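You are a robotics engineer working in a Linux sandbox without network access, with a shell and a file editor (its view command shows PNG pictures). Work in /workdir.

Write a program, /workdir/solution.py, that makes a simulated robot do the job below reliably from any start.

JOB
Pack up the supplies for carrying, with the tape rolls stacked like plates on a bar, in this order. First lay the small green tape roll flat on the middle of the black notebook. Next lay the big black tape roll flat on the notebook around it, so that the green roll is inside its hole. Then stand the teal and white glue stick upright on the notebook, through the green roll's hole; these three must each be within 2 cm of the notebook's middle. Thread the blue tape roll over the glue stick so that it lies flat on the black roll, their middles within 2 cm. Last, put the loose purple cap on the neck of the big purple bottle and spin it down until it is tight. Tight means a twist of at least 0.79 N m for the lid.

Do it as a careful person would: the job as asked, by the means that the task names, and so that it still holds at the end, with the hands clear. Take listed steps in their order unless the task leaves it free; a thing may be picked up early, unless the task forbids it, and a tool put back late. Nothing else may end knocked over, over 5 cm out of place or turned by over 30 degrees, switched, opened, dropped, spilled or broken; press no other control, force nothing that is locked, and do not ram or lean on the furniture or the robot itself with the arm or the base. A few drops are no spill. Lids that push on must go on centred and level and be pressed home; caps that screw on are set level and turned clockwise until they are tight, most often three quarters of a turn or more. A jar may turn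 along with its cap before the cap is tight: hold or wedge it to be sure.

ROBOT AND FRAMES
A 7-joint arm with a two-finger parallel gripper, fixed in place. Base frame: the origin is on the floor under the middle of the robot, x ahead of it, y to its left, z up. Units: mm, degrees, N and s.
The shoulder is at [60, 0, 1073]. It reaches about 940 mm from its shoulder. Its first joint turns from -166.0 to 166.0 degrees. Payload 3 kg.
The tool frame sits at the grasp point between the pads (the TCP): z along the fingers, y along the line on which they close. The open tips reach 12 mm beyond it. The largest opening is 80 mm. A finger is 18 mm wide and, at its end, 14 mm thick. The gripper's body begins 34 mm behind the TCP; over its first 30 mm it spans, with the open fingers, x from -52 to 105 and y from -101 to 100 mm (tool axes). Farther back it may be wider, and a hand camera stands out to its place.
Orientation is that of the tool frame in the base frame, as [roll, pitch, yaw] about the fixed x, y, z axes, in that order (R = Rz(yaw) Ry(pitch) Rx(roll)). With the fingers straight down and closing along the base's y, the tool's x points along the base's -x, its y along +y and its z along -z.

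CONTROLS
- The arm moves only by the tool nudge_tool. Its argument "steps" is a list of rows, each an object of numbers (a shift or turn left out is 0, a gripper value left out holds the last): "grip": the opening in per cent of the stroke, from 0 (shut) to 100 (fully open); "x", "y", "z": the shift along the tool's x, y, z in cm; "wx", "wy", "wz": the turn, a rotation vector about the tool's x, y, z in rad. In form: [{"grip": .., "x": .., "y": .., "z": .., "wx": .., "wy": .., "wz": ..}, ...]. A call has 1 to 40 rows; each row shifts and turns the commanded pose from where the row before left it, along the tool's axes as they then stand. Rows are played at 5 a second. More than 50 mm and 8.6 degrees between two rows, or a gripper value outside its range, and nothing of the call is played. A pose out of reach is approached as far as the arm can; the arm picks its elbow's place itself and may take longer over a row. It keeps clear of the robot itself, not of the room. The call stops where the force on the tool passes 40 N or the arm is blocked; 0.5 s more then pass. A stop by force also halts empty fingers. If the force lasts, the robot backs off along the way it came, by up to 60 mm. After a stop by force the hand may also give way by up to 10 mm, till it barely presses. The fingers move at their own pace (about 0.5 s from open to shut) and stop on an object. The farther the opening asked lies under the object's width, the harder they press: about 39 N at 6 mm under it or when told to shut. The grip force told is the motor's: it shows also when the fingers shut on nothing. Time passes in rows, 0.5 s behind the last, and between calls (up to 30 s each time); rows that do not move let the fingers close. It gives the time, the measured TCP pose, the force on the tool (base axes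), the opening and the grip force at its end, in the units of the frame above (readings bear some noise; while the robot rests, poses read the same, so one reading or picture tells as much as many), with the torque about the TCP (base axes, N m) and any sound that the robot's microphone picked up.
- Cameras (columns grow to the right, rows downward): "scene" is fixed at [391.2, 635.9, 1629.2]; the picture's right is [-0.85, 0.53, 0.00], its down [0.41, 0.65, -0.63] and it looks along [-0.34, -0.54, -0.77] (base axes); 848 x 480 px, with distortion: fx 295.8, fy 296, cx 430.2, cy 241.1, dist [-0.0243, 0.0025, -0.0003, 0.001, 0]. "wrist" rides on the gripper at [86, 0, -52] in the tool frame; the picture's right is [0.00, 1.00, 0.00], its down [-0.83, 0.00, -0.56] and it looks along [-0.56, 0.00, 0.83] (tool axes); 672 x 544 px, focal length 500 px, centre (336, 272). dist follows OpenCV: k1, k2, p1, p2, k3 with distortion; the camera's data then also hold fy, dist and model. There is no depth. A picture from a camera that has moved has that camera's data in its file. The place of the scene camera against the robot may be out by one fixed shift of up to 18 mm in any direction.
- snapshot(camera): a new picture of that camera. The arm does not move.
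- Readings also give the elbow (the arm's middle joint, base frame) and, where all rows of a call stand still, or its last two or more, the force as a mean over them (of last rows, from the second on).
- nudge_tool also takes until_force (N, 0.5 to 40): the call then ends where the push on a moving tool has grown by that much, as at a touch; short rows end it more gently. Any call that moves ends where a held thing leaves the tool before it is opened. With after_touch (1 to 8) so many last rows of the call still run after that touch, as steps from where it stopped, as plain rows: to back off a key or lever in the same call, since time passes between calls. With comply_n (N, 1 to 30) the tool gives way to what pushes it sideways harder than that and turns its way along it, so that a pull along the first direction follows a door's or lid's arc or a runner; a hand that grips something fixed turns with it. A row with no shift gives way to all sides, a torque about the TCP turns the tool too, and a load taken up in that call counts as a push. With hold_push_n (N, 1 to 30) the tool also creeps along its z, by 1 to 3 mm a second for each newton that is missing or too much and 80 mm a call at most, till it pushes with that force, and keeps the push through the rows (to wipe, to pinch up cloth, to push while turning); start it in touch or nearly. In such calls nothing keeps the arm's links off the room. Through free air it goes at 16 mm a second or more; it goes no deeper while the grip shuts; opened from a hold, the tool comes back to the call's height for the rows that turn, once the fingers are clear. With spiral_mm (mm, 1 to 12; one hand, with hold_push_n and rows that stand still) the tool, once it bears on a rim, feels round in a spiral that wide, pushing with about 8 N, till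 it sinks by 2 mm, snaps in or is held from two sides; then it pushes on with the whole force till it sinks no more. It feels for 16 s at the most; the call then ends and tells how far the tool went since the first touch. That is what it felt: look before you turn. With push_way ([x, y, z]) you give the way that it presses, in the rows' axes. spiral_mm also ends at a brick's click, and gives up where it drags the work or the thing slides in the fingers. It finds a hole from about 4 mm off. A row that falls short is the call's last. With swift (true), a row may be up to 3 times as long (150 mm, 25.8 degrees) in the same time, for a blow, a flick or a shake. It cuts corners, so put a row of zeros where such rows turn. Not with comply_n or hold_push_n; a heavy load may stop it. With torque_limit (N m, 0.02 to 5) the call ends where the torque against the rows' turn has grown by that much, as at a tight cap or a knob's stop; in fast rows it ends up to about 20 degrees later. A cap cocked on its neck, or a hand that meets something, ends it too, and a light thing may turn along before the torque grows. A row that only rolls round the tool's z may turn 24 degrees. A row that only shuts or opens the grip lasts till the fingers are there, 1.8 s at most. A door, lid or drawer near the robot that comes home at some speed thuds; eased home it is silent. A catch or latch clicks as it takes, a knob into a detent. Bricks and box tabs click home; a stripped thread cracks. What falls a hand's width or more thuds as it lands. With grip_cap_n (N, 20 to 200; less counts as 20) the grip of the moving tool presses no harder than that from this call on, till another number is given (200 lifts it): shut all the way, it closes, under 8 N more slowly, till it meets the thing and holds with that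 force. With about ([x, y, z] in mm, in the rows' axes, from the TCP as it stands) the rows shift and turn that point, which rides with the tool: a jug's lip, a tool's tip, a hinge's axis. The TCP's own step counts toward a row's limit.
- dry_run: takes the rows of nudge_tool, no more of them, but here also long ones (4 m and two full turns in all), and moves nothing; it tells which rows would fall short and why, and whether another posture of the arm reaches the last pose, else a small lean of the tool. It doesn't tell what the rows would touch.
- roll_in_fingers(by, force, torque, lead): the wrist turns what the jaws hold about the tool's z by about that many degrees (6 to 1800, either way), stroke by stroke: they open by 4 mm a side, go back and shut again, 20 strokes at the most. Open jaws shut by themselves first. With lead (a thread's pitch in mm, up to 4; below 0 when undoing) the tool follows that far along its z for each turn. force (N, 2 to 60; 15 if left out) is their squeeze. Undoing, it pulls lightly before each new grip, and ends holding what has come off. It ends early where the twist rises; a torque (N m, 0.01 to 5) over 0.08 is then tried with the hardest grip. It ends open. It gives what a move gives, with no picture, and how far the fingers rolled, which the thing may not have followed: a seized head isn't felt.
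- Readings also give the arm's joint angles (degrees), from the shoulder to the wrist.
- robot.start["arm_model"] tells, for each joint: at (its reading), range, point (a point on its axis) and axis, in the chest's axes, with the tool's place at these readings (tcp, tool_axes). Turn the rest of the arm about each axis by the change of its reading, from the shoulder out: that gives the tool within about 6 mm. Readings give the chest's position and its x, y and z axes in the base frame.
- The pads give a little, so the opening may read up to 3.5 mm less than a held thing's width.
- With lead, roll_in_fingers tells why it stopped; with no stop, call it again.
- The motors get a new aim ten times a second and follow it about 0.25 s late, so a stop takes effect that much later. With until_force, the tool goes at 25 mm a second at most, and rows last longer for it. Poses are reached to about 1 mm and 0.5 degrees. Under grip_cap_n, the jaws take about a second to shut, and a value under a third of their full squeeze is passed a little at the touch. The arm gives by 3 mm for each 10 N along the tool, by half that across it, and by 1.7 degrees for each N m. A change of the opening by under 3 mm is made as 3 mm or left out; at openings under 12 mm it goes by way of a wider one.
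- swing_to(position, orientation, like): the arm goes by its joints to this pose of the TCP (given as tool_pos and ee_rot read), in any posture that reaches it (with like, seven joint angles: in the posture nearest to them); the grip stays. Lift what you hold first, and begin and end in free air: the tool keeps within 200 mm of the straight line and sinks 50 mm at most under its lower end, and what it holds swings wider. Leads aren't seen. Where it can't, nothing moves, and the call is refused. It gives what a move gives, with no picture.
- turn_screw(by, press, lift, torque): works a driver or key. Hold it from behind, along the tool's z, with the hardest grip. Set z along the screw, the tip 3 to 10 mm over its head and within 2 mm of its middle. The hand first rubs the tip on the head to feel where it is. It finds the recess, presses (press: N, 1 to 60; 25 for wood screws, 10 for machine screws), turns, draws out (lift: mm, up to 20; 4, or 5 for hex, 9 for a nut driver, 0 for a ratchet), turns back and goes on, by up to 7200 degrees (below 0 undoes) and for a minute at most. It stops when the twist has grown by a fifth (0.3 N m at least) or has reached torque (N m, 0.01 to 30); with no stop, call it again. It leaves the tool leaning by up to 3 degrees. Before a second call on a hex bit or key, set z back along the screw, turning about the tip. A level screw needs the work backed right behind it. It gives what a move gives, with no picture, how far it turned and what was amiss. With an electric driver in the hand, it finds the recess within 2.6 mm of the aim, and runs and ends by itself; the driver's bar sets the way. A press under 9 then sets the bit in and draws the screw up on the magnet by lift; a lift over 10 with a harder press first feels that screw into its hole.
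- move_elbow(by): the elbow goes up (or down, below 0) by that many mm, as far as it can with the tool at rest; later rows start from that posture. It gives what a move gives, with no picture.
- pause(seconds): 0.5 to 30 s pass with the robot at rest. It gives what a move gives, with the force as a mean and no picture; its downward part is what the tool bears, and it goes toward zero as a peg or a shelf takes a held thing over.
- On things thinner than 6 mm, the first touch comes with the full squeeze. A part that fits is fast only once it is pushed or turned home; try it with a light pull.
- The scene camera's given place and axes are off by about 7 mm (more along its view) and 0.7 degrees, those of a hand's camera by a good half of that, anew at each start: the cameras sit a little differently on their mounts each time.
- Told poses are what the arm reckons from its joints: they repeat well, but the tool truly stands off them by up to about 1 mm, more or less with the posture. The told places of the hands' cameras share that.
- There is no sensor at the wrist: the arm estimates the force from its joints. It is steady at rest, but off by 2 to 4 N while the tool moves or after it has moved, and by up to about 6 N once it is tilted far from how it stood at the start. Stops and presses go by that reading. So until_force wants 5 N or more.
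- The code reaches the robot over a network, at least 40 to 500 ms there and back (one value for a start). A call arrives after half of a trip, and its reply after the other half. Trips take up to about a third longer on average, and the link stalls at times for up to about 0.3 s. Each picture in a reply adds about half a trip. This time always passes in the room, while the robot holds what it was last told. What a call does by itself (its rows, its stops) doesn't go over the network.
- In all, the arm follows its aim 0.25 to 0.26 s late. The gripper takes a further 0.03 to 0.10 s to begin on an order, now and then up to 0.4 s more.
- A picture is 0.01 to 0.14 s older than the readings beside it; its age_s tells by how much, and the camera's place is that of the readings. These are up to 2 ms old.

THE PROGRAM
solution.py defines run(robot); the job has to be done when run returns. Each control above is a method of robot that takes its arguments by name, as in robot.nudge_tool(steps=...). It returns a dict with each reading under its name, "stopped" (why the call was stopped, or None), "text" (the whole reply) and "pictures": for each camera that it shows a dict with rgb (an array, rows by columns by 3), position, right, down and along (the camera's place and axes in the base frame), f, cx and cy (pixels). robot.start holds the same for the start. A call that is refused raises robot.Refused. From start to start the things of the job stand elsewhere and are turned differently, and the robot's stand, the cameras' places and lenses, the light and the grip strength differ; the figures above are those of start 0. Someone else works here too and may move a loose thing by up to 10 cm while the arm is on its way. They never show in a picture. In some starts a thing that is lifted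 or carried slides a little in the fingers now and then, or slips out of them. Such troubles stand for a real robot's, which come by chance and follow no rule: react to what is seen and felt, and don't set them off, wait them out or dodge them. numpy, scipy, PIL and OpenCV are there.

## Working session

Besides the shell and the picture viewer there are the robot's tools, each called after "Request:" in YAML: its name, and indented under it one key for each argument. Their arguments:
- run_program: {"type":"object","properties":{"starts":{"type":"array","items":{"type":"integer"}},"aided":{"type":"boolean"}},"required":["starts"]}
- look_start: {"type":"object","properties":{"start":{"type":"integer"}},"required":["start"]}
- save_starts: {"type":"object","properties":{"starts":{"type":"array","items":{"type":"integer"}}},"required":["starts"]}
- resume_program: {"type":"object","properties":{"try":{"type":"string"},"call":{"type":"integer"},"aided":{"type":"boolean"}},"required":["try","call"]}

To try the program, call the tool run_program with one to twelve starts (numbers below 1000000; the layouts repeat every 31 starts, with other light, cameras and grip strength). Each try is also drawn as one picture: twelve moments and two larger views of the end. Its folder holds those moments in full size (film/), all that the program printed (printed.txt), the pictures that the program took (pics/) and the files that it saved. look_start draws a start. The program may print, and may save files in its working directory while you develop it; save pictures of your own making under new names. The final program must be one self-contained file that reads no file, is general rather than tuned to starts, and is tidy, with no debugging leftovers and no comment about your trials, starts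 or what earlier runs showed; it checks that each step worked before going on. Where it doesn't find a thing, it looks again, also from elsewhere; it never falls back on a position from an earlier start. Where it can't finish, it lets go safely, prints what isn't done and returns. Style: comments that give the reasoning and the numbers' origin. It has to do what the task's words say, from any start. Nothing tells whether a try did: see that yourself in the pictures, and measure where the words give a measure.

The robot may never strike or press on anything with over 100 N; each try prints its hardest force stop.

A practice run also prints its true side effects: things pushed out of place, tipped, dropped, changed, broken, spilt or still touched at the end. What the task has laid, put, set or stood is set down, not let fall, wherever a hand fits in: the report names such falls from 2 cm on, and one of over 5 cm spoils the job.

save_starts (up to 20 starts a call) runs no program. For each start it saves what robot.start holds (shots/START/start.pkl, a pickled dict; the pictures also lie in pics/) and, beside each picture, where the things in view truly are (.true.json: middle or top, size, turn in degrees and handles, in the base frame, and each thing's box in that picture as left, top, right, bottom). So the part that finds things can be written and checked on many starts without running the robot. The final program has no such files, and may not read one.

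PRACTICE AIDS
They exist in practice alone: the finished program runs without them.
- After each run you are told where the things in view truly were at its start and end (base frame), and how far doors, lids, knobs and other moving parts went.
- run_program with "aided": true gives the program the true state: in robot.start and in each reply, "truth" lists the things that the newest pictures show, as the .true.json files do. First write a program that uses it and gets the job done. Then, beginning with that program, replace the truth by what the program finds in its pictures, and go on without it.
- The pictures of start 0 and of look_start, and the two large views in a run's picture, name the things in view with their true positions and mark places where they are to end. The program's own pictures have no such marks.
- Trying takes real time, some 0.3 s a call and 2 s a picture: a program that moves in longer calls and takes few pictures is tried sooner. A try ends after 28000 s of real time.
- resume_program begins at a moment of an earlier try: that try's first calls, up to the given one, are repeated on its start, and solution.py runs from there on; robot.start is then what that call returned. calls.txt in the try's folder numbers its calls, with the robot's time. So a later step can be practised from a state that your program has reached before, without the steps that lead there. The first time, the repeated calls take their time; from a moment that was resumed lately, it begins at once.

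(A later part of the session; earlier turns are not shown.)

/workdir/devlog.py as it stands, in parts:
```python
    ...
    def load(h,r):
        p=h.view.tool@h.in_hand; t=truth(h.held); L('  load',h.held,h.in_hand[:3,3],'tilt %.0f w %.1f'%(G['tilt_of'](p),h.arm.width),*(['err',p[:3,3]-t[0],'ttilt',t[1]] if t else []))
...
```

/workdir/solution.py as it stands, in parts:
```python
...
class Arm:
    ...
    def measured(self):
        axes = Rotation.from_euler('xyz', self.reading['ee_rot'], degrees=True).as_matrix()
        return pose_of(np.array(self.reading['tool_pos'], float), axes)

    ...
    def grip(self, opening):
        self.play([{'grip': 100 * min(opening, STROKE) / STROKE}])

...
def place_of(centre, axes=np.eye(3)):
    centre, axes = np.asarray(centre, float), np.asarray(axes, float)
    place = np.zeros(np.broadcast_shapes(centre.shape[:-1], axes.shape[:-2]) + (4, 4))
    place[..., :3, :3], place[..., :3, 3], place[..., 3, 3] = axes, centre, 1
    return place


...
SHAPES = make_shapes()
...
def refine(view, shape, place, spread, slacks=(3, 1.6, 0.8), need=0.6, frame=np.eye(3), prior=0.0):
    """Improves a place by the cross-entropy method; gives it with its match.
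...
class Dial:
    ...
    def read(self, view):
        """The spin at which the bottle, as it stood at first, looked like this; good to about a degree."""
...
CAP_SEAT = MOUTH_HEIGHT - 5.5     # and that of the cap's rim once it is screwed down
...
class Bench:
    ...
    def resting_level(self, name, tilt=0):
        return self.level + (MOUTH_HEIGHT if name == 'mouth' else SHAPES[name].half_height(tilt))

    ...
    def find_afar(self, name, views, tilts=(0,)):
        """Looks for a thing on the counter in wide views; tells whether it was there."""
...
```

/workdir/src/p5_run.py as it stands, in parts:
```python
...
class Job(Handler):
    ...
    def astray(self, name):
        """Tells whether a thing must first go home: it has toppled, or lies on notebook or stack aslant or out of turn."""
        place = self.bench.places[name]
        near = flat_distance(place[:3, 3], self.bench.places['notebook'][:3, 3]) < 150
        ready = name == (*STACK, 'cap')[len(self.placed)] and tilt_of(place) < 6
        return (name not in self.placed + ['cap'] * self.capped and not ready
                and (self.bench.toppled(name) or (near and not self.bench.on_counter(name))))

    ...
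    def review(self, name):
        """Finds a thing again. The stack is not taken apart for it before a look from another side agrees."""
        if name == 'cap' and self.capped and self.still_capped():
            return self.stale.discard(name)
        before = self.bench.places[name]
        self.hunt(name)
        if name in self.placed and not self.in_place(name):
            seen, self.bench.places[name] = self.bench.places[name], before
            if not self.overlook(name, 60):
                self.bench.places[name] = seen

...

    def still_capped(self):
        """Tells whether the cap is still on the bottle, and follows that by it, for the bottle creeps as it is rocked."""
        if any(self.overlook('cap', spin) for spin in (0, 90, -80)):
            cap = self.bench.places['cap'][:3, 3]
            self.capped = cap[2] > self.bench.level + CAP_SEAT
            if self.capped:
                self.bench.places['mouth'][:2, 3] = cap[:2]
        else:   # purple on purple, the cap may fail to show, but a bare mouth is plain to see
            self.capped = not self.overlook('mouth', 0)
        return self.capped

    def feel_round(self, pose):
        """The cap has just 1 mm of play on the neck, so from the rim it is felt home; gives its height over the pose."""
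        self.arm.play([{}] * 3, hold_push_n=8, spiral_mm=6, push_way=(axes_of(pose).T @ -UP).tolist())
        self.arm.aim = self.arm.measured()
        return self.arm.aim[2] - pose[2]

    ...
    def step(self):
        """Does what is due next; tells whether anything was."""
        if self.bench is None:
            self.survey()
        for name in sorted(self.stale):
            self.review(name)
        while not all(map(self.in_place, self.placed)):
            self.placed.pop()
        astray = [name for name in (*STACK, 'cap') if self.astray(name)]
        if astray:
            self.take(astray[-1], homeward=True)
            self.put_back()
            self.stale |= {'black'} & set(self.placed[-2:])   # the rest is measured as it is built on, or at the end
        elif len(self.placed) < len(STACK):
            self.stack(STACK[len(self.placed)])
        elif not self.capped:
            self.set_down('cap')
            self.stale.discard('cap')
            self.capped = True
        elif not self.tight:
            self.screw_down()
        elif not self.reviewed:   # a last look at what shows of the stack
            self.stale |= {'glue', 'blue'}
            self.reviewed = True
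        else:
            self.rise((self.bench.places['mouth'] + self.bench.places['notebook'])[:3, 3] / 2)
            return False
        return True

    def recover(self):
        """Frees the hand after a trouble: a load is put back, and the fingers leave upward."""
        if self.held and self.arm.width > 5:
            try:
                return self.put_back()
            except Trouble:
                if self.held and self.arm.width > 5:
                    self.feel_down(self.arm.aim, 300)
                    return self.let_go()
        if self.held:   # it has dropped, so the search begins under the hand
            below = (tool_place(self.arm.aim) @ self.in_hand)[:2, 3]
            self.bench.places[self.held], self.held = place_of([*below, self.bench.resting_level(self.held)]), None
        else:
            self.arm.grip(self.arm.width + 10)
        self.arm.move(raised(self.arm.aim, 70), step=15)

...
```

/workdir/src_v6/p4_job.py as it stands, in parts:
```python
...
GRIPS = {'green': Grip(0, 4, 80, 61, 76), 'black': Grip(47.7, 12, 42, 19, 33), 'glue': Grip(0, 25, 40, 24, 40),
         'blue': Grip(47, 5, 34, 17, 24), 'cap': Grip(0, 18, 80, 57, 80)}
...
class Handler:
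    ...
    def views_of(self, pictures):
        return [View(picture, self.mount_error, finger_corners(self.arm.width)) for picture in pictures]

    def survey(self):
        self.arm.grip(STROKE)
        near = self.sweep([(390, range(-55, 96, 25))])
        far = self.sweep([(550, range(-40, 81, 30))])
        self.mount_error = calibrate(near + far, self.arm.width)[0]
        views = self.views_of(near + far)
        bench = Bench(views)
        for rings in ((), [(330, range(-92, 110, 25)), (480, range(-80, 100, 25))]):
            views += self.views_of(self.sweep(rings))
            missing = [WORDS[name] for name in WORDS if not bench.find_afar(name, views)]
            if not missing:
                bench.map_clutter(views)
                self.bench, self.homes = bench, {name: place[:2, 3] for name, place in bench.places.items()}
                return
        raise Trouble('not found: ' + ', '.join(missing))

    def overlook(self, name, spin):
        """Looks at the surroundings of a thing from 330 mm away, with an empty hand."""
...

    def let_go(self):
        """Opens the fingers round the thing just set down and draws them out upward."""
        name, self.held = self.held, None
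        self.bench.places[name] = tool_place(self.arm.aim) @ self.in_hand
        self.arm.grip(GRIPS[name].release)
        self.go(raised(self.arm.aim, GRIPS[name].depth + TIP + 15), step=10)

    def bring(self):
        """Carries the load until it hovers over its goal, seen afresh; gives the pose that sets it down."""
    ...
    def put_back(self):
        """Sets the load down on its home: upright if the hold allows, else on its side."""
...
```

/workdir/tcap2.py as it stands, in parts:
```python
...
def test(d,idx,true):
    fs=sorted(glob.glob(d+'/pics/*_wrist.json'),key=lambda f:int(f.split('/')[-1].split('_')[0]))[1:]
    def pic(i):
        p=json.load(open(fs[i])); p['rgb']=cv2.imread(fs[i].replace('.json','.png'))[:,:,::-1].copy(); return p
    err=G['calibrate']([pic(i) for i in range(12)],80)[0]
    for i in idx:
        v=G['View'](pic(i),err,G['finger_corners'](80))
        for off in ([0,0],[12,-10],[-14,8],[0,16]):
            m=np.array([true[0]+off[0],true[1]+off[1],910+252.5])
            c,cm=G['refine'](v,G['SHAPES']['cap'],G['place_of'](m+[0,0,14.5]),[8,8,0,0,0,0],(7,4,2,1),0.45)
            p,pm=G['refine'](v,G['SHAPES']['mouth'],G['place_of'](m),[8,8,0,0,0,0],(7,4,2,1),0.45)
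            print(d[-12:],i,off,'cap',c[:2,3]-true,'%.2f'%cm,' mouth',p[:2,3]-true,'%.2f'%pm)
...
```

View /workdir/tmp.png

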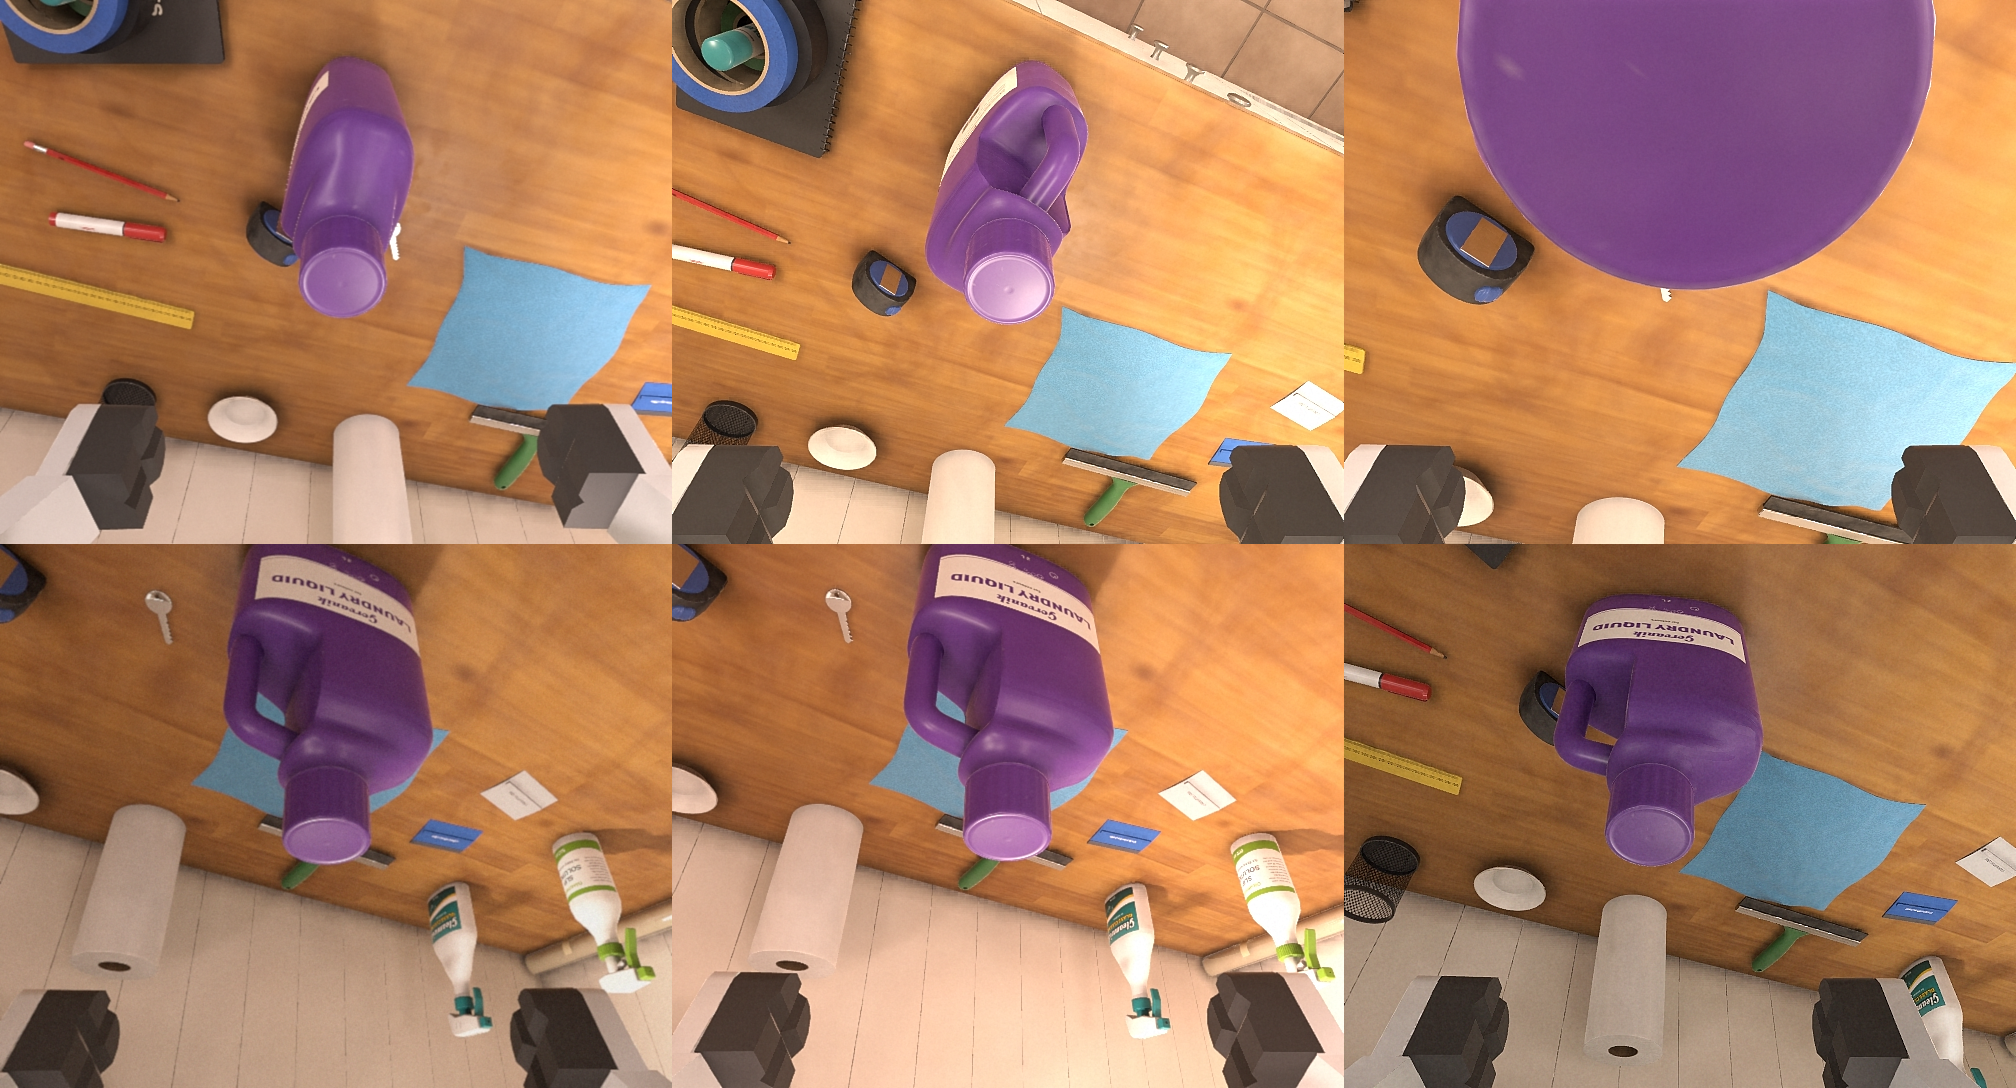

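```bash
cd /workdir; python3 - <<'E'
p='src/p5_run.py'
s=open(p).read()
old=s[s.index("    def still_capped(self):"):s.index("    def feel_round(self, pose):")]
new='''    def follow_bottle(self):
        """Looks whether the cap is still on, and where: the bottle creeps as it is rocked.

        Purple on purple, the cap shows poorly, so it is fitted at its known height. A bare mouth is plain to see."""
        self.capped = not self.overlook('mouth', 0)
        if self.capped:
            mouth = self.bench.places['mouth']
            seat = place_of([*mouth[:2, 3], self.bench.resting_level('cap') + CAP_SEAT])
            cap, match = refine(self.view, SHAPES['cap'], seat, [6, 6, 0, 0, 0, 0], (7, 4, 2, 1), 0.45)
            if match > 0.3:
                mouth[:2, 3] = cap[:2, 3]
            self.stale.discard('cap')

'''
s=s.replace(old,new)
s=s.replace('''        if name == 'cap' and self.capped and self.still_capped():
            return self.stale.discard(name)
''','')
s=s.replace('''        for name in sorted(self.stale):
            self.review(name)
''','''        if self.capped and 'cap' in self.stale:
            self.follow_bottle()
        for name in sorted(self.stale):
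            self.review(name)
''')
s=s.replace('''        if self.held and self.arm.width > 5:
            try:
                return self.put_back()''','''        if self.held:   # just after a slip the fingers are still closing, so their opening tells nothing yet
            self.arm.grip(0)
        if self.held and self.arm.width > 5:
            try:
                return self.put_back()''')
open(p,'w').write(s)
p='src/p4_job.py'
s=open(p).read()
s=s.replace('''        self.arm.grip(GRIPS[name].release)
''','''        self.arm.grip(GRIPS[name].release)
        if self.arm.width < GRIPS[name].width - 5:   # they have opened inside a roll's hole and would lift it
            self.arm.grip(0)
''')
open(p,'w').write(s)
E
./build.sh; awk 'length>125' solution.py; grep -n "capped" solution.py; python3 mp.py runs/070_start422 40 111 | awk '{print $1,$4,$5,$7,$8,$9,$10,$11}' | tr '\n' ';'; echo; python3 dl.py runs/070_start422 67 89;  python3 dl.py runs/070_start422 91 109
```

```text
1411 solution.py
1152:        self.capped = self.tight = self.reviewed = False
1170:        return (name not in self.placed + ['cap'] * self.capped and not ready
1217:        self.capped = not self.overlook('mouth', 0)
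1218:        if self.capped:
1348:        if self.capped and 'cap' in self.stale:
1361:        elif not self.capped:
1364:            self.capped = True
40 127 187.0 607.3 979.7 8.2 -0.2 -20.1];41 132 194.0 607.1 965.5 8.2 -0.2 -20.1];42 135 200.1 234.1 745.8 1238.1 19.4 -0.3;43 137 201.4 236.1 742.9 1238.9 19.6 -0.2;44 148 222.0 236.1 746.3 1172.1 -14.1 -0.3;45 150 223.5 236.3 746. 1172.1 -7.2 0.;46 152 224.9 236.3 746.1 1172.5 -0.3 -0.1;47 154 226.4 236.3 746.3 1172.1 6.8 -0.2;48 156 227.8 236.6 745.9 1172.1 14. -0.;49 163 236.0 236.8 745.4 1169.1 -13.8 0.2;50 172 247.2 236.7 745. 1168.6 -13.8 0.;51 180 257.8 236.6 744.9 1168.5 -13.8 -0.1;52 189 269.6 236.6 745. 1168.2 -13.6 -0.1;53 198 281.0 236.8 745.2 1167.9 -13.8 0.1;54 207 292.7 236.7 745.3 1167.5 -13.7 -0.2;55 216 304.5 236.8 745.5 1167.2 -13.7 0.1;56 225 316.0 236.4 745.1 1166.7 -13.8 -0.2;57 234 328.0 237.1 745.2 1166.3 -13.7 0.;58 243 340.1 235.7 745. 1166.4 -13.6 -0.1;59 259 359.9 236.3 743.1 1166.5 1.2 -0.;60 266 369.8 235.8 742.3 1166.3 -3.4 -0.;61 282 389.3 236. 743.4 1166.5 -8.9 0.1;62 289 397.4 236. 742.9 1166.1 -13.6 -0.2;63 304 416.2 236.1 742.8 1166.5 -2.9 -0.1;64 313 425.9 235.8 743.1 1166.2 -8.1 -0.;65 325 442.8 197. 580.6 1353.7 0.1 0.3;66 327 445.7 204.8 613.4 1363.5 -0.1 0.2;67 333 454.3 236. 745.3 1169.5 -14. -0.1;68 335 455.7 236.1 745.5 1169.5 -7. -0.1;69 337 457.1 236.4 745.3 1169.2 -0.1 0.3;70 339 458.6 236.5 745.2 1169.6 6.9 0.1;71 341 460.1 236.5 745.4 1170. 13.6 0.1;72 348 468.4 235.8 744. 1166.2 -13.7 0.1;73 363 485.6 236.1 741.9 1166.1 0.5 -0.2;74 369 495.5 236. 742.3 1166.3 -4. -0.;75 386 516.5 235.4 742.2 1166.3 -9.6 0.2;76 393 524.1 234.9 742.2 1166.3 -14.2 0.2;77 408 543.2 235.9 742.7 1166.6 -3.4 0.2;78 414 571.1 236.3 744.3 1166.8 -8.2 0.3;79 430 590.3 235.5 742.8 1166.5 -13.4 0.5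;80 437 619.0 235.9 744.1 1166.8 -18. 0.3;81 453 638.8 236.4 742.3 1166.2 0.5 -0.;82 460 667.6 235.9 743.4 1166.8 -4. 0.1;83 476 686.7 235.5 742.9 1166.6 -9.1 0.4;84 483 715.4 235.4 743.4 1167.2 -13.7 0.4;85 500 736.1 236.4 742.4 1166.7 -3. 0.1;86 507 764.9 236.6 743.7 1167. -8. 0.2;87 524 785.7 237.3 741.7 1166.9 -13.5 0.1;88 533 816.6 236.2 743.4 1167. -18. 0.2;89 544 831.9 197.8 580.9 1353.4 0.1 -0.3;90 546 834.6 204.7 613.3 1363.4 0.1 -0.4;91 552 844.8 236.4 745.5 1169.5 -13.7 0.1;92 554 846.2 236.3 745.7 1169.9 -6.9 -0.1;93 556 847.6 236.3 745.5 1169.7 0.3 -0.2;94 558 849.1 237. 745.1 1169.4 7.1 -0.3;95 560 850.5 236.6 745.4 1169.5 14.4 -0.4;96 567 858.7 236.3 744.1 1166.6 -13.2 0.;97 584 878.7 236.4 742.6 1166.4 1.3 -0.1;98 591 907.4 236.1 743.5 1166.7 -3.6 -0.1;99 608 928.0 237.1 742.1 1166.5 -8.8 -0.;100 615 956.8 237. 743. 1166.8 -13.5 -0.;101 633 978.4 237.1 741.3 1166.5 -2.4 -0.1;102 640 1007.0 236.8 743.8 1166.5 -7.6 -0.1;103 661 1030.8 236.9 743.1 1166.5 -12.7 0.;104 668 1059.6 237. 743.9 1166.7 -17.6 0.1;105 685 1080.7 237.2 741.8 1166.5 1.2 -0.1;106 692 1109.4 236.7 744. 1166.6 -3.7 -0.;107 708 1129.4 237.5 741.9 1166.4 -8.6 -0.;108 716 1159.5 237.1 743.7 1166.4 -13.7 -0.;109 725 1174.5 484.5 297.2 1201.4 0.3 0.3;110 727 1175.8 493.2 293.7 1189.5 0.2 0.3;
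67 spin -13.8 dial -14.00 bottle 0.2
68 spin -6.9 dial -7.00 bottle 0.1
69 spin 0.0 dial 0.00 bottle 0.0
70 spin 7.1 dial 7.00 bottle 0.1
71 spin 13.8 dial 14.00 bottle -0.2
72 spin -13.5 dial 13.50 bottle -27.0
73 spin 0.6 dial 13.25 bottle -12.7
74 spin -3.8 dial 12.50 bottle -16.3
75 spin -9.5 dial 3.50 bottle -13.0
76 spin -14.0 dial 3.50 bottle -17.5
77 spin -3.2 dial 9.75 bottle -13.0
78 spin -8.1 dial 8.25 bottle -16.3
79 spin -13.3 dial 0.00 bottle -13.3
80 spin -17.8 dial 2.00 bottle -19.8
81 spin 0.7 dial 14.50 bottle -13.8
82 spin -3.8 dial 11.25 bottle -15.1
83 spin -9.0 dial 4.00 bottle -13.0
84 spin -13.6 dial 8.50 bottle -22.1
85 spin -2.9 dial 9.75 bottle -12.6
86 spin -7.9 dial 12.00 bottle -19.9
87 spin -13.3 dial -1.00 bottle -12.3
88 spin -17.9 dial -1.75 bottle -16.1
91 spin -14.0 dial -14.00 bottle -0.0
92 spin -7.2 dial -7.00 bottle -0.2
93 spin 0.0 dial 0.00 bottle 0.0
94 spin 6.8 dial 7.00 bottle -0.2
95 spin 14.1 dial 14.00 bottle 0.1
96 spin -13.6 dial 13.00 bottle -26.6
97 spin 0.9 dial 11.50 bottle -10.6
98 spin -3.9 dial 11.00 bottle -14.9
99 spin -9.1 dial 2.75 bottle -11.9
100 spin -13.8 dial 5.25 bottle -19.1
101 spin -2.7 dial 8.50 bottle -11.2
102 spin -7.9 dial 2.75 bottle -10.7
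103 spin -13.0 dial 0.75 bottle -13.8
104 spin -18.0 dial 0.75 bottle -18.7
105 spin 0.8 dial 14.25 bottle -13.4
106 spin -4.1 dial 14.25 bottle -18.3
107 spin -8.9 dial 4.25 bottle -13.2
108 spin -14.0 dial 1.25 bottle -15.2
```

```bash
cd /workdir; python3 - <<'E'
p='src/p5_run.py'
s=open(p).read()
s=s.replace('''        if self.held:   # just after a slip the fingers are still closing, so their opening tells nothing yet
            self.arm.grip(0)
        if self.held and self.arm.width > 5:
            try:
                return self.put_back()
            except Trouble:
                if self.held and self.arm.width > 5:
''','''        if self.loaded():
            try:
                return self.put_back()
            except Trouble:
                if self.loaded():
''')
open(p,'w').write(s)
p='src/p4_job.py'
s=open(p).read()
s=s.replace('''    def let_go(self):
''','''    def loaded(self):
        """Tells whether the load is still there. Just after a slip the fingers are on their way, so they get time to shut."""
        if self.held:
            self.arm.grip(0)
        return bool(self.held) and self.arm.width > 5

    def let_go(self):
''')
s=s.replace("Just after a slip the fingers are on their way, so they get time to shut.","Just after a slip the fingers are still closing, so they get time.")
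open(p,'w').write(s)
E
./build.sh; awk 'length>125' solution.py; python3 -m pyflakes solution.py 2>&1 | head; sed -n '/    def step/,$p' solution.py; cat > tfb.py <<'E'
# offline test of follow_bottle with recorded pictures
import sys,glob,json,cv2,runpy,numpy as np
G=runpy.run_path('solution.py'); np.set_printoptions(precision=1,suppress=True)
def test(d,i,true):
    fs=sorted(glob.glob(d+'/pics/*_wrist.json'),key=lambda f:int(f.split('/')[-1].split('_')[0]))[1:]
    def pic(i):
        p=json.load(open(fs[i])); p['rgb']=cv2.imread(fs[i].replace('.json','.png'))[:,:,::-1].copy(); return p
    class R:
        start={'ee_rot':[180,0,180],'tool_pos':[430,0,1300],'width':80}
        def snapshot(s,camera): return {'pictures':{'wrist':pic(i)}}
    j=G['Job'](R()); j.mount_error=G['calibrate']([pic(k) for k in range(12)],80)[0]
    views=j.views_of([pic(k) for k in range(12)]); j.bench=G['Bench'](views)
    for n in G['WORDS']: j.bench.find_afar(n,views)
    j.bench.level=910.; j.travel=lambda g:None; j.capped=True; j.stale={'cap'}
    print(d,'before',j.bench.places['mouth'][:2,3]-true,end=' ')
    j.follow_bottle(); print(repr(j.capped),j.stale,j.bench.places['mouth'][:2,3]-true,[j.astray(n) for n in ('cap','green')])
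for a in sys.argv[1:]:
    d,i,x,y=a.split(':'); test('runs/'+d,int(i),np.array([float(x),float(y)]))
E
for a in 070_start410:66:362:545 070_start336:87:269:503 070_start453:63:237:746 069_start344:122:309:620 070_start422:65:237:745 070_start422:89:237:745; do python3 tfb.py $a & done; wait
```

```text
1415 solution.py
python3.13: No module named pyflakes
    def step(self):
        """Does what is due next; tells whether anything was."""
        if self.bench is None:
            self.survey()
        if self.capped and 'cap' in self.stale:
            self.follow_bottle()
        for name in sorted(self.stale):
            self.review(name)
        while not all(map(self.in_place, self.placed)):
            self.placed.pop()
        astray = [name for name in (*STACK, 'cap') if self.astray(name)]
        if astray:
            self.take(astray[-1], homeward=True)
            self.put_back()
            self.stale |= {'black'} & set(self.placed[-2:])   # the rest is measured as it is built on, or at the end
        elif len(self.placed) < len(STACK):
            self.stack(STACK[len(self.placed)])
        elif not self.capped:
            self.set_down('cap')
            self.stale.discard('cap')
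            self.capped = True
        elif not self.tight:
            self.screw_down()
        elif not self.reviewed:   # a last look at what shows of the stack
            self.stale |= {'glue', 'blue'}
            self.reviewed = True
        else:
            self.rise((self.bench.places['mouth'] + self.bench.places['notebook'])[:3, 3] / 2)
            return False
        return True

    def recover(self):
        """Frees the hand after a trouble: a load is put back, and the fingers leave upward."""
        if self.loaded():
            try:
                return self.put_back()
            except Trouble:
                if self.loaded():
                    self.feel_down(self.arm.aim, 300)
                    return self.let_go()
        if self.held:   # it has dropped, so the search begins under the hand
            below = (tool_place(self.arm.aim) @ self.in_hand)[:2, 3]
            self.bench.places[self.held], self.held = place_of([*below, self.bench.resting_level(self.held)]), None
        else:
            self.arm.grip(self.arm.width + 10)
        self.arm.move(raised(self.arm.aim, 70), step=15)

    def undone(self):
        steps = [f'{WORDS[name]} is not in its place' for name in STACK if name in self.stale or name not in self.placed]
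        return steps + ['the cap is not screwed on tight'] * (not self.tight)


def run(robot):
    job, troubles = Job(robot), collections.Counter()
    for _ in range(40):   # the job has eight steps; the rest is for setting things right
        try:
            if not job.step():
                break
        except (Trouble, robot.Refused) as trouble:
            print('Trouble:', trouble)
            troubles[str(trouble)] += 1
            with contextlib.suppress(Trouble, robot.Refused):
                job.recover()
            if troubles[str(trouble)] == 5:
                break
    print('Not done: ' + '; '.join(job.undone()) if job.undone() else 'Done.')
runs/070_start336 before [-0.9  1.1] True set() [-1.3 -1.1] [False, False]
runs/070_start453 before [1.6 0.4] True set() [0.4 0.1] [False, False]
runs/070_start410 before [-1.6 -2.5] True set() [-1.1 -3.2] [False, False]
runs/070_start422 before [-1.4  3.6] True set() [-1.1  3.4] [False, False]
runs/069_start344 before [-15.5   8.1] True set() [-0.6  2.1] [False, False]
runs/070_start422 before [-1.4  3.6] True set() [-0.8  1.4] [False, False]
```

Request:
run_program:
  starts: [405,410,411,412,413,414,415,417,418,436,441,484]

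```text
start 405: the program ran to its end; ended at 484 s after 325 calls; force stops 0; side effects: none; picture: runs/071_start405/film.png
truly, at the start (base frame, mm): insulating tape middle [505.0, 420.0, 919.0], turned -72.0 degrees; notebook middle [652.0, 215.0, 916.0], turned 137.0 degrees; duct tape middle [824.0, 329.0, 934.0], turned -169.0 degrees; glue stick middle [438.0, 286.0, 958.0], turned -156.0 degrees; masking tape middle [782.0, 37.0, 922.0], turned -89.0 degrees; laundry detergent middle [325.0, 483.0, 1051.0], turned -110.0 degrees
truly, at the end (base frame, mm): insulating tape middle [648.0, 214.0, 932.0], turned -145.0 degrees; notebook middle [652.0, 215.0, 916.0], turned 137.0 degrees; duct tape middle [650.0, 216.0, 947.0], turned -173.0 degrees; glue stick middle [647.0, 215.0, 971.0], turned -180.0 degrees; masking tape middle [653.0, 208.0, 983.0], turned -69.0 degrees; laundry detergent middle [324.0, 481.0, 1051.0], turned -111.0 degrees; lid middle [324.0, 481.0, 1177.0], turned 177.0 degrees
truly, parts that move: kettle lid turns from 0 (shut) to 82 (open) degrees: -0 at the start, -0 to -0 on the way, -0 at the end; kettle switch turns from 0 (shut) to 14 (open) degrees: 0 at the start, 0 to 0 on the way, 0 at the end
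Done.

start 410: the program ran to its end; ended at 655 s after 469 calls; force stops 3, the hardest at 40 N; side effects: none; picture: runs/071_start410/film.png
truly, at the start (base frame, mm): insulating tape middle [214.0, 469.0, 919.0], turned 92.0 degrees; notebook middle [483.0, 303.0, 916.0], turned 61.0 degrees; duct tape middle [833.0, 61.0, 934.0], turned -147.0 degrees; glue stick middle [535.0, 140.0, 958.0], turned -129.0 degrees; masking tape middle [711.0, 166.0, 922.0], turned 77.0 degrees; laundry detergent middle [361.0, 544.0, 1051.0], turned 45.0 degrees; lid middle [177.0, 573.0, 930.0], turned 45.0 degrees
truly, at the end (base frame, mm): insulating tape middle [483.0, 305.0, 932.0], turned 56.0 degrees; notebook middle [483.0, 303.0, 916.0], turned 61.0 degrees; duct tape middle [486.0, 301.0, 947.0], turned -87.0 degrees; glue stick middle [484.0, 306.0, 971.0], turned -105.0 degrees; masking tape middle [489.0, 296.0, 983.0], turned 92.0 degrees; laundry detergent middle [365.0, 545.0, 1051.0], turned 44.0 degrees; lid middle [365.0, 545.0, 1177.0], turned 130.0 degrees
truly, parts that move: tool drawer slides from 0 (shut) to 420 (open) mm: 0 at the start, 0 to 0 on the way, 0 at the end; kettle switch turns from 0 (shut) to 14 (open) degrees: 0 at the start, 0 to 0 on the way, 0 at the end
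Trouble: the cap is not tight yet
Done.

start 411: the program ran to its end; ended at 581 s after 384 calls; force stops 0; side effects: none; picture: runs/071_start411/film.png
truly, at the start (base frame, mm): insulating tape middle [219.0, 358.0, 919.0], turned 140.0 degrees; notebook middle [427.0, 294.0, 916.0], turned -31.0 degrees; duct tape middle [776.0, 321.0, 934.0], turned -102.0 degrees; glue stick middle [537.0, 118.0, 958.0], turned -64.0 degrees; masking tape middle [661.0, -29.0, 922.0], turned 135.0 degrees; laundry detergent middle [188.0, 677.0, 1051.0], turned -51.0 degrees; lid middle [142.0, 537.0, 930.0], turned 45.0 degrees
truly, at the end (base frame, mm): insulating tape middle [428.0, 294.0, 932.0], turned 116.0 degrees; notebook middle [427.0, 294.0, 916.0], turned -31.0 degrees; duct tape middle [427.0, 296.0, 947.0], turned -78.0 degrees; glue stick middle [428.0, 295.0, 971.0], turned -40.0 degrees; masking tape middle [433.0, 289.0, 983.0], turned 177.0 degrees; laundry detergent middle [190.0, 674.0, 1051.0], turned -51.0 degrees; lid middle [190.0, 674.0, 1177.0], turned 154.0 degrees
truly, parts that move: tool drawer slides from 0 (shut) to 420 (open) mm: 0 at the start, 0 to 0 on the way, 0 at the end; kettle lid turns from 0 (shut) to 82 (open) degrees: -0 at the start, -0 to -0 on the way, -0 at the end; kettle switch turns from 0 (shut) to 14 (open) degrees: 0 at the start, 0 to 0 on the way, 0 at the end; tape drawer slides from 0 (shut) to 420 (open) mm: 0 at the start, 0 to 0 on the way, 0 at the end
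Done.

start 412: the program ran to its end; ended at 469 s after 323 calls; force stops 0; side effects: none; picture: runs/071_start412/film.png
truly, at the start (base frame, mm): insulating tape middle [101.0, 459.0, 919.0], turned -78.0 degrees; notebook middle [313.0, 421.0, 916.0], turned -151.0 degrees; duct tape middle [685.0, 389.0, 934.0], turned 46.0 degrees; glue stick middle [213.0, 312.0, 958.0], turned 14.0 degrees; masking tape middle [549.0, 1.0, 922.0], turned -178.0 degrees; laundry detergent middle [184.0, 580.0, 1051.0], turned 45.0 degrees
truly, at the end (base frame, mm): insulating tape middle [312.0, 419.0, 932.0], turned -66.0 degrees; notebook middle [313.0, 421.0, 916.0], turned -151.0 degrees; duct tape middle [311.0, 422.0, 947.0], turned 84.0 degrees; glue stick middle [312.0, 421.0, 971.0], turned 14.0 degrees; masking tape middle [303.0, 420.0, 983.0], turned -106.0 degrees; laundry detergent middle [182.0, 579.0, 1051.0], turned 45.0 degrees; lid middle [182.0, 579.0, 1177.0], turned 130.0 degrees
truly, parts that move: kettle lid turns from 0 (shut) to 82 (open) degrees: -0 at the start, -0 to -0 on the way, -0 at the end; tool drawer slides from 0 (shut) to 420 (open) mm: 0 at the start, 0 to 0 on the way, 0 at the end; spare socket switch turns from -10 (shut) to 10 (open) degrees: -10 at the start, -10 to -10 on the way, -10 at the end; kettle switch turns from 0 (shut) to 14 (open) degrees: 0 at the start, 0 to 0 on the way, 0 at the end
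Done.

start 413: the program ran to its end; ended at 720 s after 458 calls; force stops 5, the hardest at 40 N; side effects: none; picture: runs/071_start413/film.png
truly, at the start (base frame, mm): insulating tape middle [352.0, 406.0, 919.0], turned 77.0 degrees; notebook middle [580.0, 368.0, 916.0], turned 45.0 degrees; duct tape middle [823.0, 296.0, 934.0], turned -84.0 degrees; glue stick middle [619.0, 104.0, 958.0], turned -31.0 degrees; masking tape middle [718.0, 47.0, 922.0], turned -59.0 degrees; laundry detergent middle [428.0, 515.0, 1051.0], turned 156.0 degrees
truly, at the end (base frame, mm): insulating tape middle [583.0, 370.0, 932.0], turned 123.0 degrees; notebook middle [580.0, 368.0, 916.0], turned 45.0 degrees; duct tape middle [582.0, 372.0, 947.0], turned -46.0 degrees; glue stick middle [583.0, 370.0, 971.0], turned 17.0 degrees; masking tape middle [590.0, 366.0, 983.0], turned -35.0 degrees; laundry detergent middle [432.0, 517.0, 1051.0], turned 155.0 degrees; lid middle [432.0, 517.0, 1177.0], turned 118.0 degrees
truly, parts that move: tool drawer slides from 0 (shut) to 420 (open) mm: 0 at the start, 0 to 0 on the way, 0 at the end; tape drawer slides from 0 (shut) to 420 (open) mm: 0 at the start, 0 to 0 on the way, 0 at the end
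Trouble: stopped in row 3: the held thing left the tool; the commanded pose is now the measured one
Trouble: the cap is not tight yet
Done.

start 414: the program ran to its end; ended at 608 s after 377 calls; force stops 2, the hardest at 40 N; side effects: none; picture: runs/071_start414/film.png
truly, at the start (base frame, mm): insulating tape middle [379.0, 288.0, 919.0], turned -106.0 degrees; notebook middle [494.0, 391.0, 916.0], turned -140.0 degrees; duct tape middle [643.0, 201.0, 934.0], turned -141.0 degrees; glue stick middle [571.0, 87.0, 958.0], turned -117.0 degrees; masking tape middle [798.0, 5.0, 922.0], turned -32.0 degrees; laundry detergent middle [313.0, 605.0, 1051.0], turned -26.0 degrees; lid middle [177.0, 573.0, 930.0], turned 45.0 degrees
truly, at the end (base frame, mm): insulating tape middle [490.0, 390.0, 932.0], turned -94.0 degrees; notebook middle [494.0, 391.0, 916.0], turned -140.0 degrees; duct tape middle [489.0, 390.0, 947.0], turned -118.0 degrees; glue stick middle [491.0, 390.0, 971.0], turned -94.0 degrees; masking tape middle [480.0, 395.0, 983.0], turned -4.0 degrees; laundry detergent middle [316.0, 608.0, 1051.0], turned -26.0 degrees; lid middle [316.0, 608.0, 1177.0], turned 155.0 degrees
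Done.

start 415: the program ran to its end; ended at 505 s after 329 calls; force stops 1, the hardest at 40 N; side effects: none; picture: runs/071_start415/film.png
truly, at the start (base frame, mm): insulating tape middle [368.0, 371.0, 919.0], turned 35.0 degrees; notebook middle [529.0, 451.0, 916.0], turned -136.0 degrees; duct tape middle [795.0, 296.0, 934.0], turned -35.0 degrees; glue stick middle [753.0, 176.0, 958.0], turned -144.0 degrees; masking tape middle [852.0, 83.0, 922.0], turned 86.0 degrees; laundry detergent middle [339.0, 555.0, 1051.0], turned 35.0 degrees
truly, at the end (base frame, mm): insulating tape middle [524.0, 448.0, 932.0], turned 22.0 degrees; notebook middle [529.0, 451.0, 916.0], turned -136.0 degrees; duct tape middle [523.0, 449.0, 947.0], turned 24.0 degrees; glue stick middle [525.0, 448.0, 971.0], turned -120.0 degrees; masking tape middle [516.0, 447.0, 983.0], turned 136.0 degrees; laundry detergent middle [338.0, 552.0, 1051.0], turned 37.0 degrees; lid middle [338.0, 552.0, 1177.0], turned -171.0 degrees
truly, parts that move: kettle switch turns from 0 (shut) to 14 (open) degrees: 0 at the start, 0 to 0 on the way, 0 at the end; kettle lid turns from 0 (shut) to 82 (open) degrees: -0 at the start, -0 to -0 on the way, -0 at the end; tool drawer slides from 0 (shut) to 420 (open) mm: 0 at the start, 0 to 0 on the way, 0 at the end; tape drawer slides from 0 (shut) to 420 (open) mm: 0 at the start, 0 to 0 on the way, 0 at the end
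Done.

start 417: the program ran to its end; ended at 493 s after 346 calls; force stops 0; side effects: none; picture: runs/071_start417/film.png
truly, at the start (base frame, mm): insulating tape middle [344.0, 305.0, 919.0], turned 78.0 degrees; notebook middle [474.0, 403.0, 916.0], turned 45.0 degrees; duct tape middle [676.0, 276.0, 934.0], turned -54.0 degrees; glue stick middle [607.0, 160.0, 958.0], turned 14.0 degrees; masking tape middle [653.0, 24.0, 922.0], turned -65.0 degrees; laundry detergent middle [325.0, 580.0, 1051.0], turned 45.0 degrees
truly, at the end (base frame, mm): insulating tape middle [474.0, 404.0, 932.0], turned 90.0 degrees; notebook middle [474.0, 403.0, 916.0], turned 45.0 degrees; duct tape middle [471.0, 403.0, 947.0], turned -33.0 degrees; glue stick middle [475.0, 405.0, 971.0], turned 47.0 degrees; masking tape middle [464.0, 408.0, 983.0], turned -12.0 degrees; laundry detergent middle [325.0, 580.0, 1051.0], turned 45.0 degrees; lid middle [325.0, 580.0, 1177.0], turned 143.0 degrees
truly, parts that move: tool drawer slides from 0 (shut) to 420 (open) mm: 0 at the start, 0 to 0 on the way, 0 at the end; tape drawer slides from 0 (shut) to 420 (open) mm: 0 at the start, 0 to 0 on the way, 0 at the end
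Trouble: the glue stick slid in the fingers
Done.

start 418: the program ran to its end; ended at 725 s after 417 calls; force stops 0; side effects: none; picture: runs/071_start418/film.png
truly, at the start (base frame, mm): insulating tape middle [278.0, 399.0, 919.0], turned 127.0 degrees; notebook middle [509.0, 368.0, 916.0], turned 45.0 degrees; duct tape middle [713.0, 283.0, 934.0], turned -138.0 degrees; glue stick middle [414.0, 312.0, 958.0], turned 136.0 degrees; masking tape middle [785.0, 44.0, 922.0], turned -66.0 degrees; laundry detergent middle [326.0, 602.0, 1051.0], turned -48.0 degrees
truly, at the end (base frame, mm): insulating tape middle [511.0, 368.0, 932.0], turned 120.0 degrees; notebook middle [509.0, 368.0, 916.0], turned 45.0 degrees; duct tape middle [513.0, 366.0, 947.0], turned -117.0 degrees; glue stick middle [511.0, 368.0, 971.0], turned 136.0 degrees; masking tape middle [516.0, 360.0, 983.0], turned -27.0 degrees; laundry detergent middle [328.0, 599.0, 1051.0], turned -48.0 degrees; lid middle [328.0, 599.0, 1177.0], turned 144.0 degrees
truly, parts that move: tool drawer slides from 0 (shut) to 420 (open) mm: 0 at the start, 0 to 0 on the way, 0 at the end; kettle switch turns from 0 (shut) to 14 (open) degrees: 0 at the start, 0 to 0 on the way, 0 at the end; kettle lid turns from 0 (shut) to 82 (open) degrees: -0 at the start, -0 to -0 on the way, -0 at the end
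Trouble: stopped in row 3: the held thing left the tool; the commanded pose is now the measured one
Trouble: stopped in row 11: the held thing left the tool; the commanded pose is now the measured one
Done.

start 436: the program ran to its end; ended at 662 s after 430 calls; force stops 0; side effects: none; picture: runs/071_start436/film.png
truly, at the start (base frame, mm): insulating tape middle [505.0, 420.0, 919.0], turned -73.0 degrees; notebook middle [652.0, 215.0, 916.0], turned 137.0 degrees; duct tape middle [824.0, 329.0, 934.0], turned -169.0 degrees; glue stick middle [438.0, 286.0, 958.0], turned -156.0 degrees; masking tape middle [782.0, 37.0, 922.0], turned -89.0 degrees; laundry detergent middle [325.0, 483.0, 1051.0], turned -110.0 degrees
truly, at the end (base frame, mm): insulating tape middle [644.0, 215.0, 932.0], turned -146.0 degrees; notebook middle [652.0, 215.0, 916.0], turned 137.0 degrees; duct tape middle [645.0, 215.0, 947.0], turned -24.0 degrees; glue stick middle [645.0, 215.0, 971.0], turned -156.0 degrees; masking tape middle [648.0, 207.0, 983.0], turned -66.0 degrees; laundry detergent middle [323.0, 483.0, 1051.0], turned -110.0 degrees; lid middle [323.0, 483.0, 1177.0], turned 177.0 degrees
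truly, parts that move: kettle switch turns from 0 (shut) to 14 (open) degrees: 0 at the start, 0 to 0 on the way, 0 at the end; kettle lid turns from 0 (shut) to 82 (open) degrees: -0 at the start, -0 to -0 on the way, -0 at the end; tool drawer slides from 0 (shut) to 420 (open) mm: 0 at the start, 0 to 0 on the way, 0 at the end; tape drawer slides from 0 (shut) to 420 (open) mm: 0 at the start, 0 to 0 on the way, 0 at the end
Trouble: the black tape roll does not go down to its place
Trouble: the black tape roll does not go down to its place
Done.

start 441: the program ran to its end; ended at 786 s after 445 calls; force stops 2, the hardest at 40 N; side effects: none; picture: runs/071_start441/film.png
truly, at the start (base frame, mm): insulating tape middle [214.0, 470.0, 919.0], turned 92.0 degrees; notebook middle [483.0, 303.0, 916.0], turned 61.0 degrees; duct tape middle [833.0, 61.0, 934.0], turned -147.0 degrees; glue stick middle [535.0, 140.0, 958.0], turned -129.0 degrees; masking tape middle [711.0, 166.0, 922.0], turned 77.0 degrees; laundry detergent middle [361.0, 544.0, 1051.0], turned 45.0 degrees
truly, at the end (base frame, mm): insulating tape middle [484.0, 306.0, 932.0], turned 56.0 degrees; notebook middle [483.0, 303.0, 916.0], turned 61.0 degrees; duct tape middle [485.0, 306.0, 947.0], turned -122.0 degrees; glue stick middle [485.0, 307.0, 971.0], turned -106.0 degrees; masking tape middle [490.0, 301.0, 983.0], turned 92.0 degrees; laundry detergent middle [364.0, 548.0, 1051.0], turned 45.0 degrees; lid middle [364.0, 548.0, 1177.0], turned 129.0 degrees
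truly, parts that move: tool drawer slides from 0 (shut) to 420 (open) mm: 0 at the start, 0 to 0 on the way, 0 at the end; kettle switch turns from 0 (shut) to 14 (open) degrees: 0 at the start, 0 to 0 on the way, 0 at the end; kettle lid turns from 0 (shut) to 82 (open) degrees: -0 at the start, -0 to -0 on the way, -0 at the end; tape drawer slides from 0 (shut) to 420 (open) mm: 0 at the start, 0 to 0 on the way, 0 at the end
Trouble: the green tape roll does not go down to its place
Done.

start 484: the program ran to its end; ended at 688 s after 478 calls; force stops 3, the hardest at 40 N; side effects: none; picture: runs/071_start484/film.png
truly, at the start (base frame, mm): insulating tape middle [274.0, 514.0, 919.0], turned -124.0 degrees; notebook middle [571.0, 346.0, 916.0], turned 29.0 degrees; duct tape middle [855.0, 363.0, 934.0], turned -149.0 degrees; glue stick middle [430.0, 290.0, 958.0], turned -68.0 degrees; masking tape middle [750.0, 63.0, 922.0], turned -36.0 degrees; laundry detergent middle [238.0, 745.0, 1051.0], turned -34.0 degrees
truly, at the end (base frame, mm): insulating tape middle [574.0, 347.0, 932.0], turned -160.0 degrees; notebook middle [571.0, 346.0, 916.0], turned 29.0 degrees; duct tape middle [573.0, 350.0, 947.0], turned -123.0 degrees; glue stick middle [574.0, 347.0, 971.0], turned -69.0 degrees; masking tape middle [581.0, 337.0, 983.0], turned -7.0 degrees; laundry detergent middle [238.0, 746.0, 1051.0], turned -36.0 degrees
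truly, parts that move: tool drawer slides from 0 (shut) to 420 (open) mm: 0 at the start, 0 to 0 on the way, 0 at the end; spare socket switch turns from -10 (shut) to 10 (open) degrees: -10 at the start, -10 to -10 on the way, -10 at the end; tape drawer slides from 0 (shut) to 420 (open) mm: 0 at the start, 0 to 0 on the way, 0 at the end
Trouble: stopped in row 5: the held thing left the tool; the commanded pose is now the measured one
Trouble: stopped in row 6: the held thing left the tool; the commanded pose is now the measured one
Trouble: the cap is not tight yet
Done.
```

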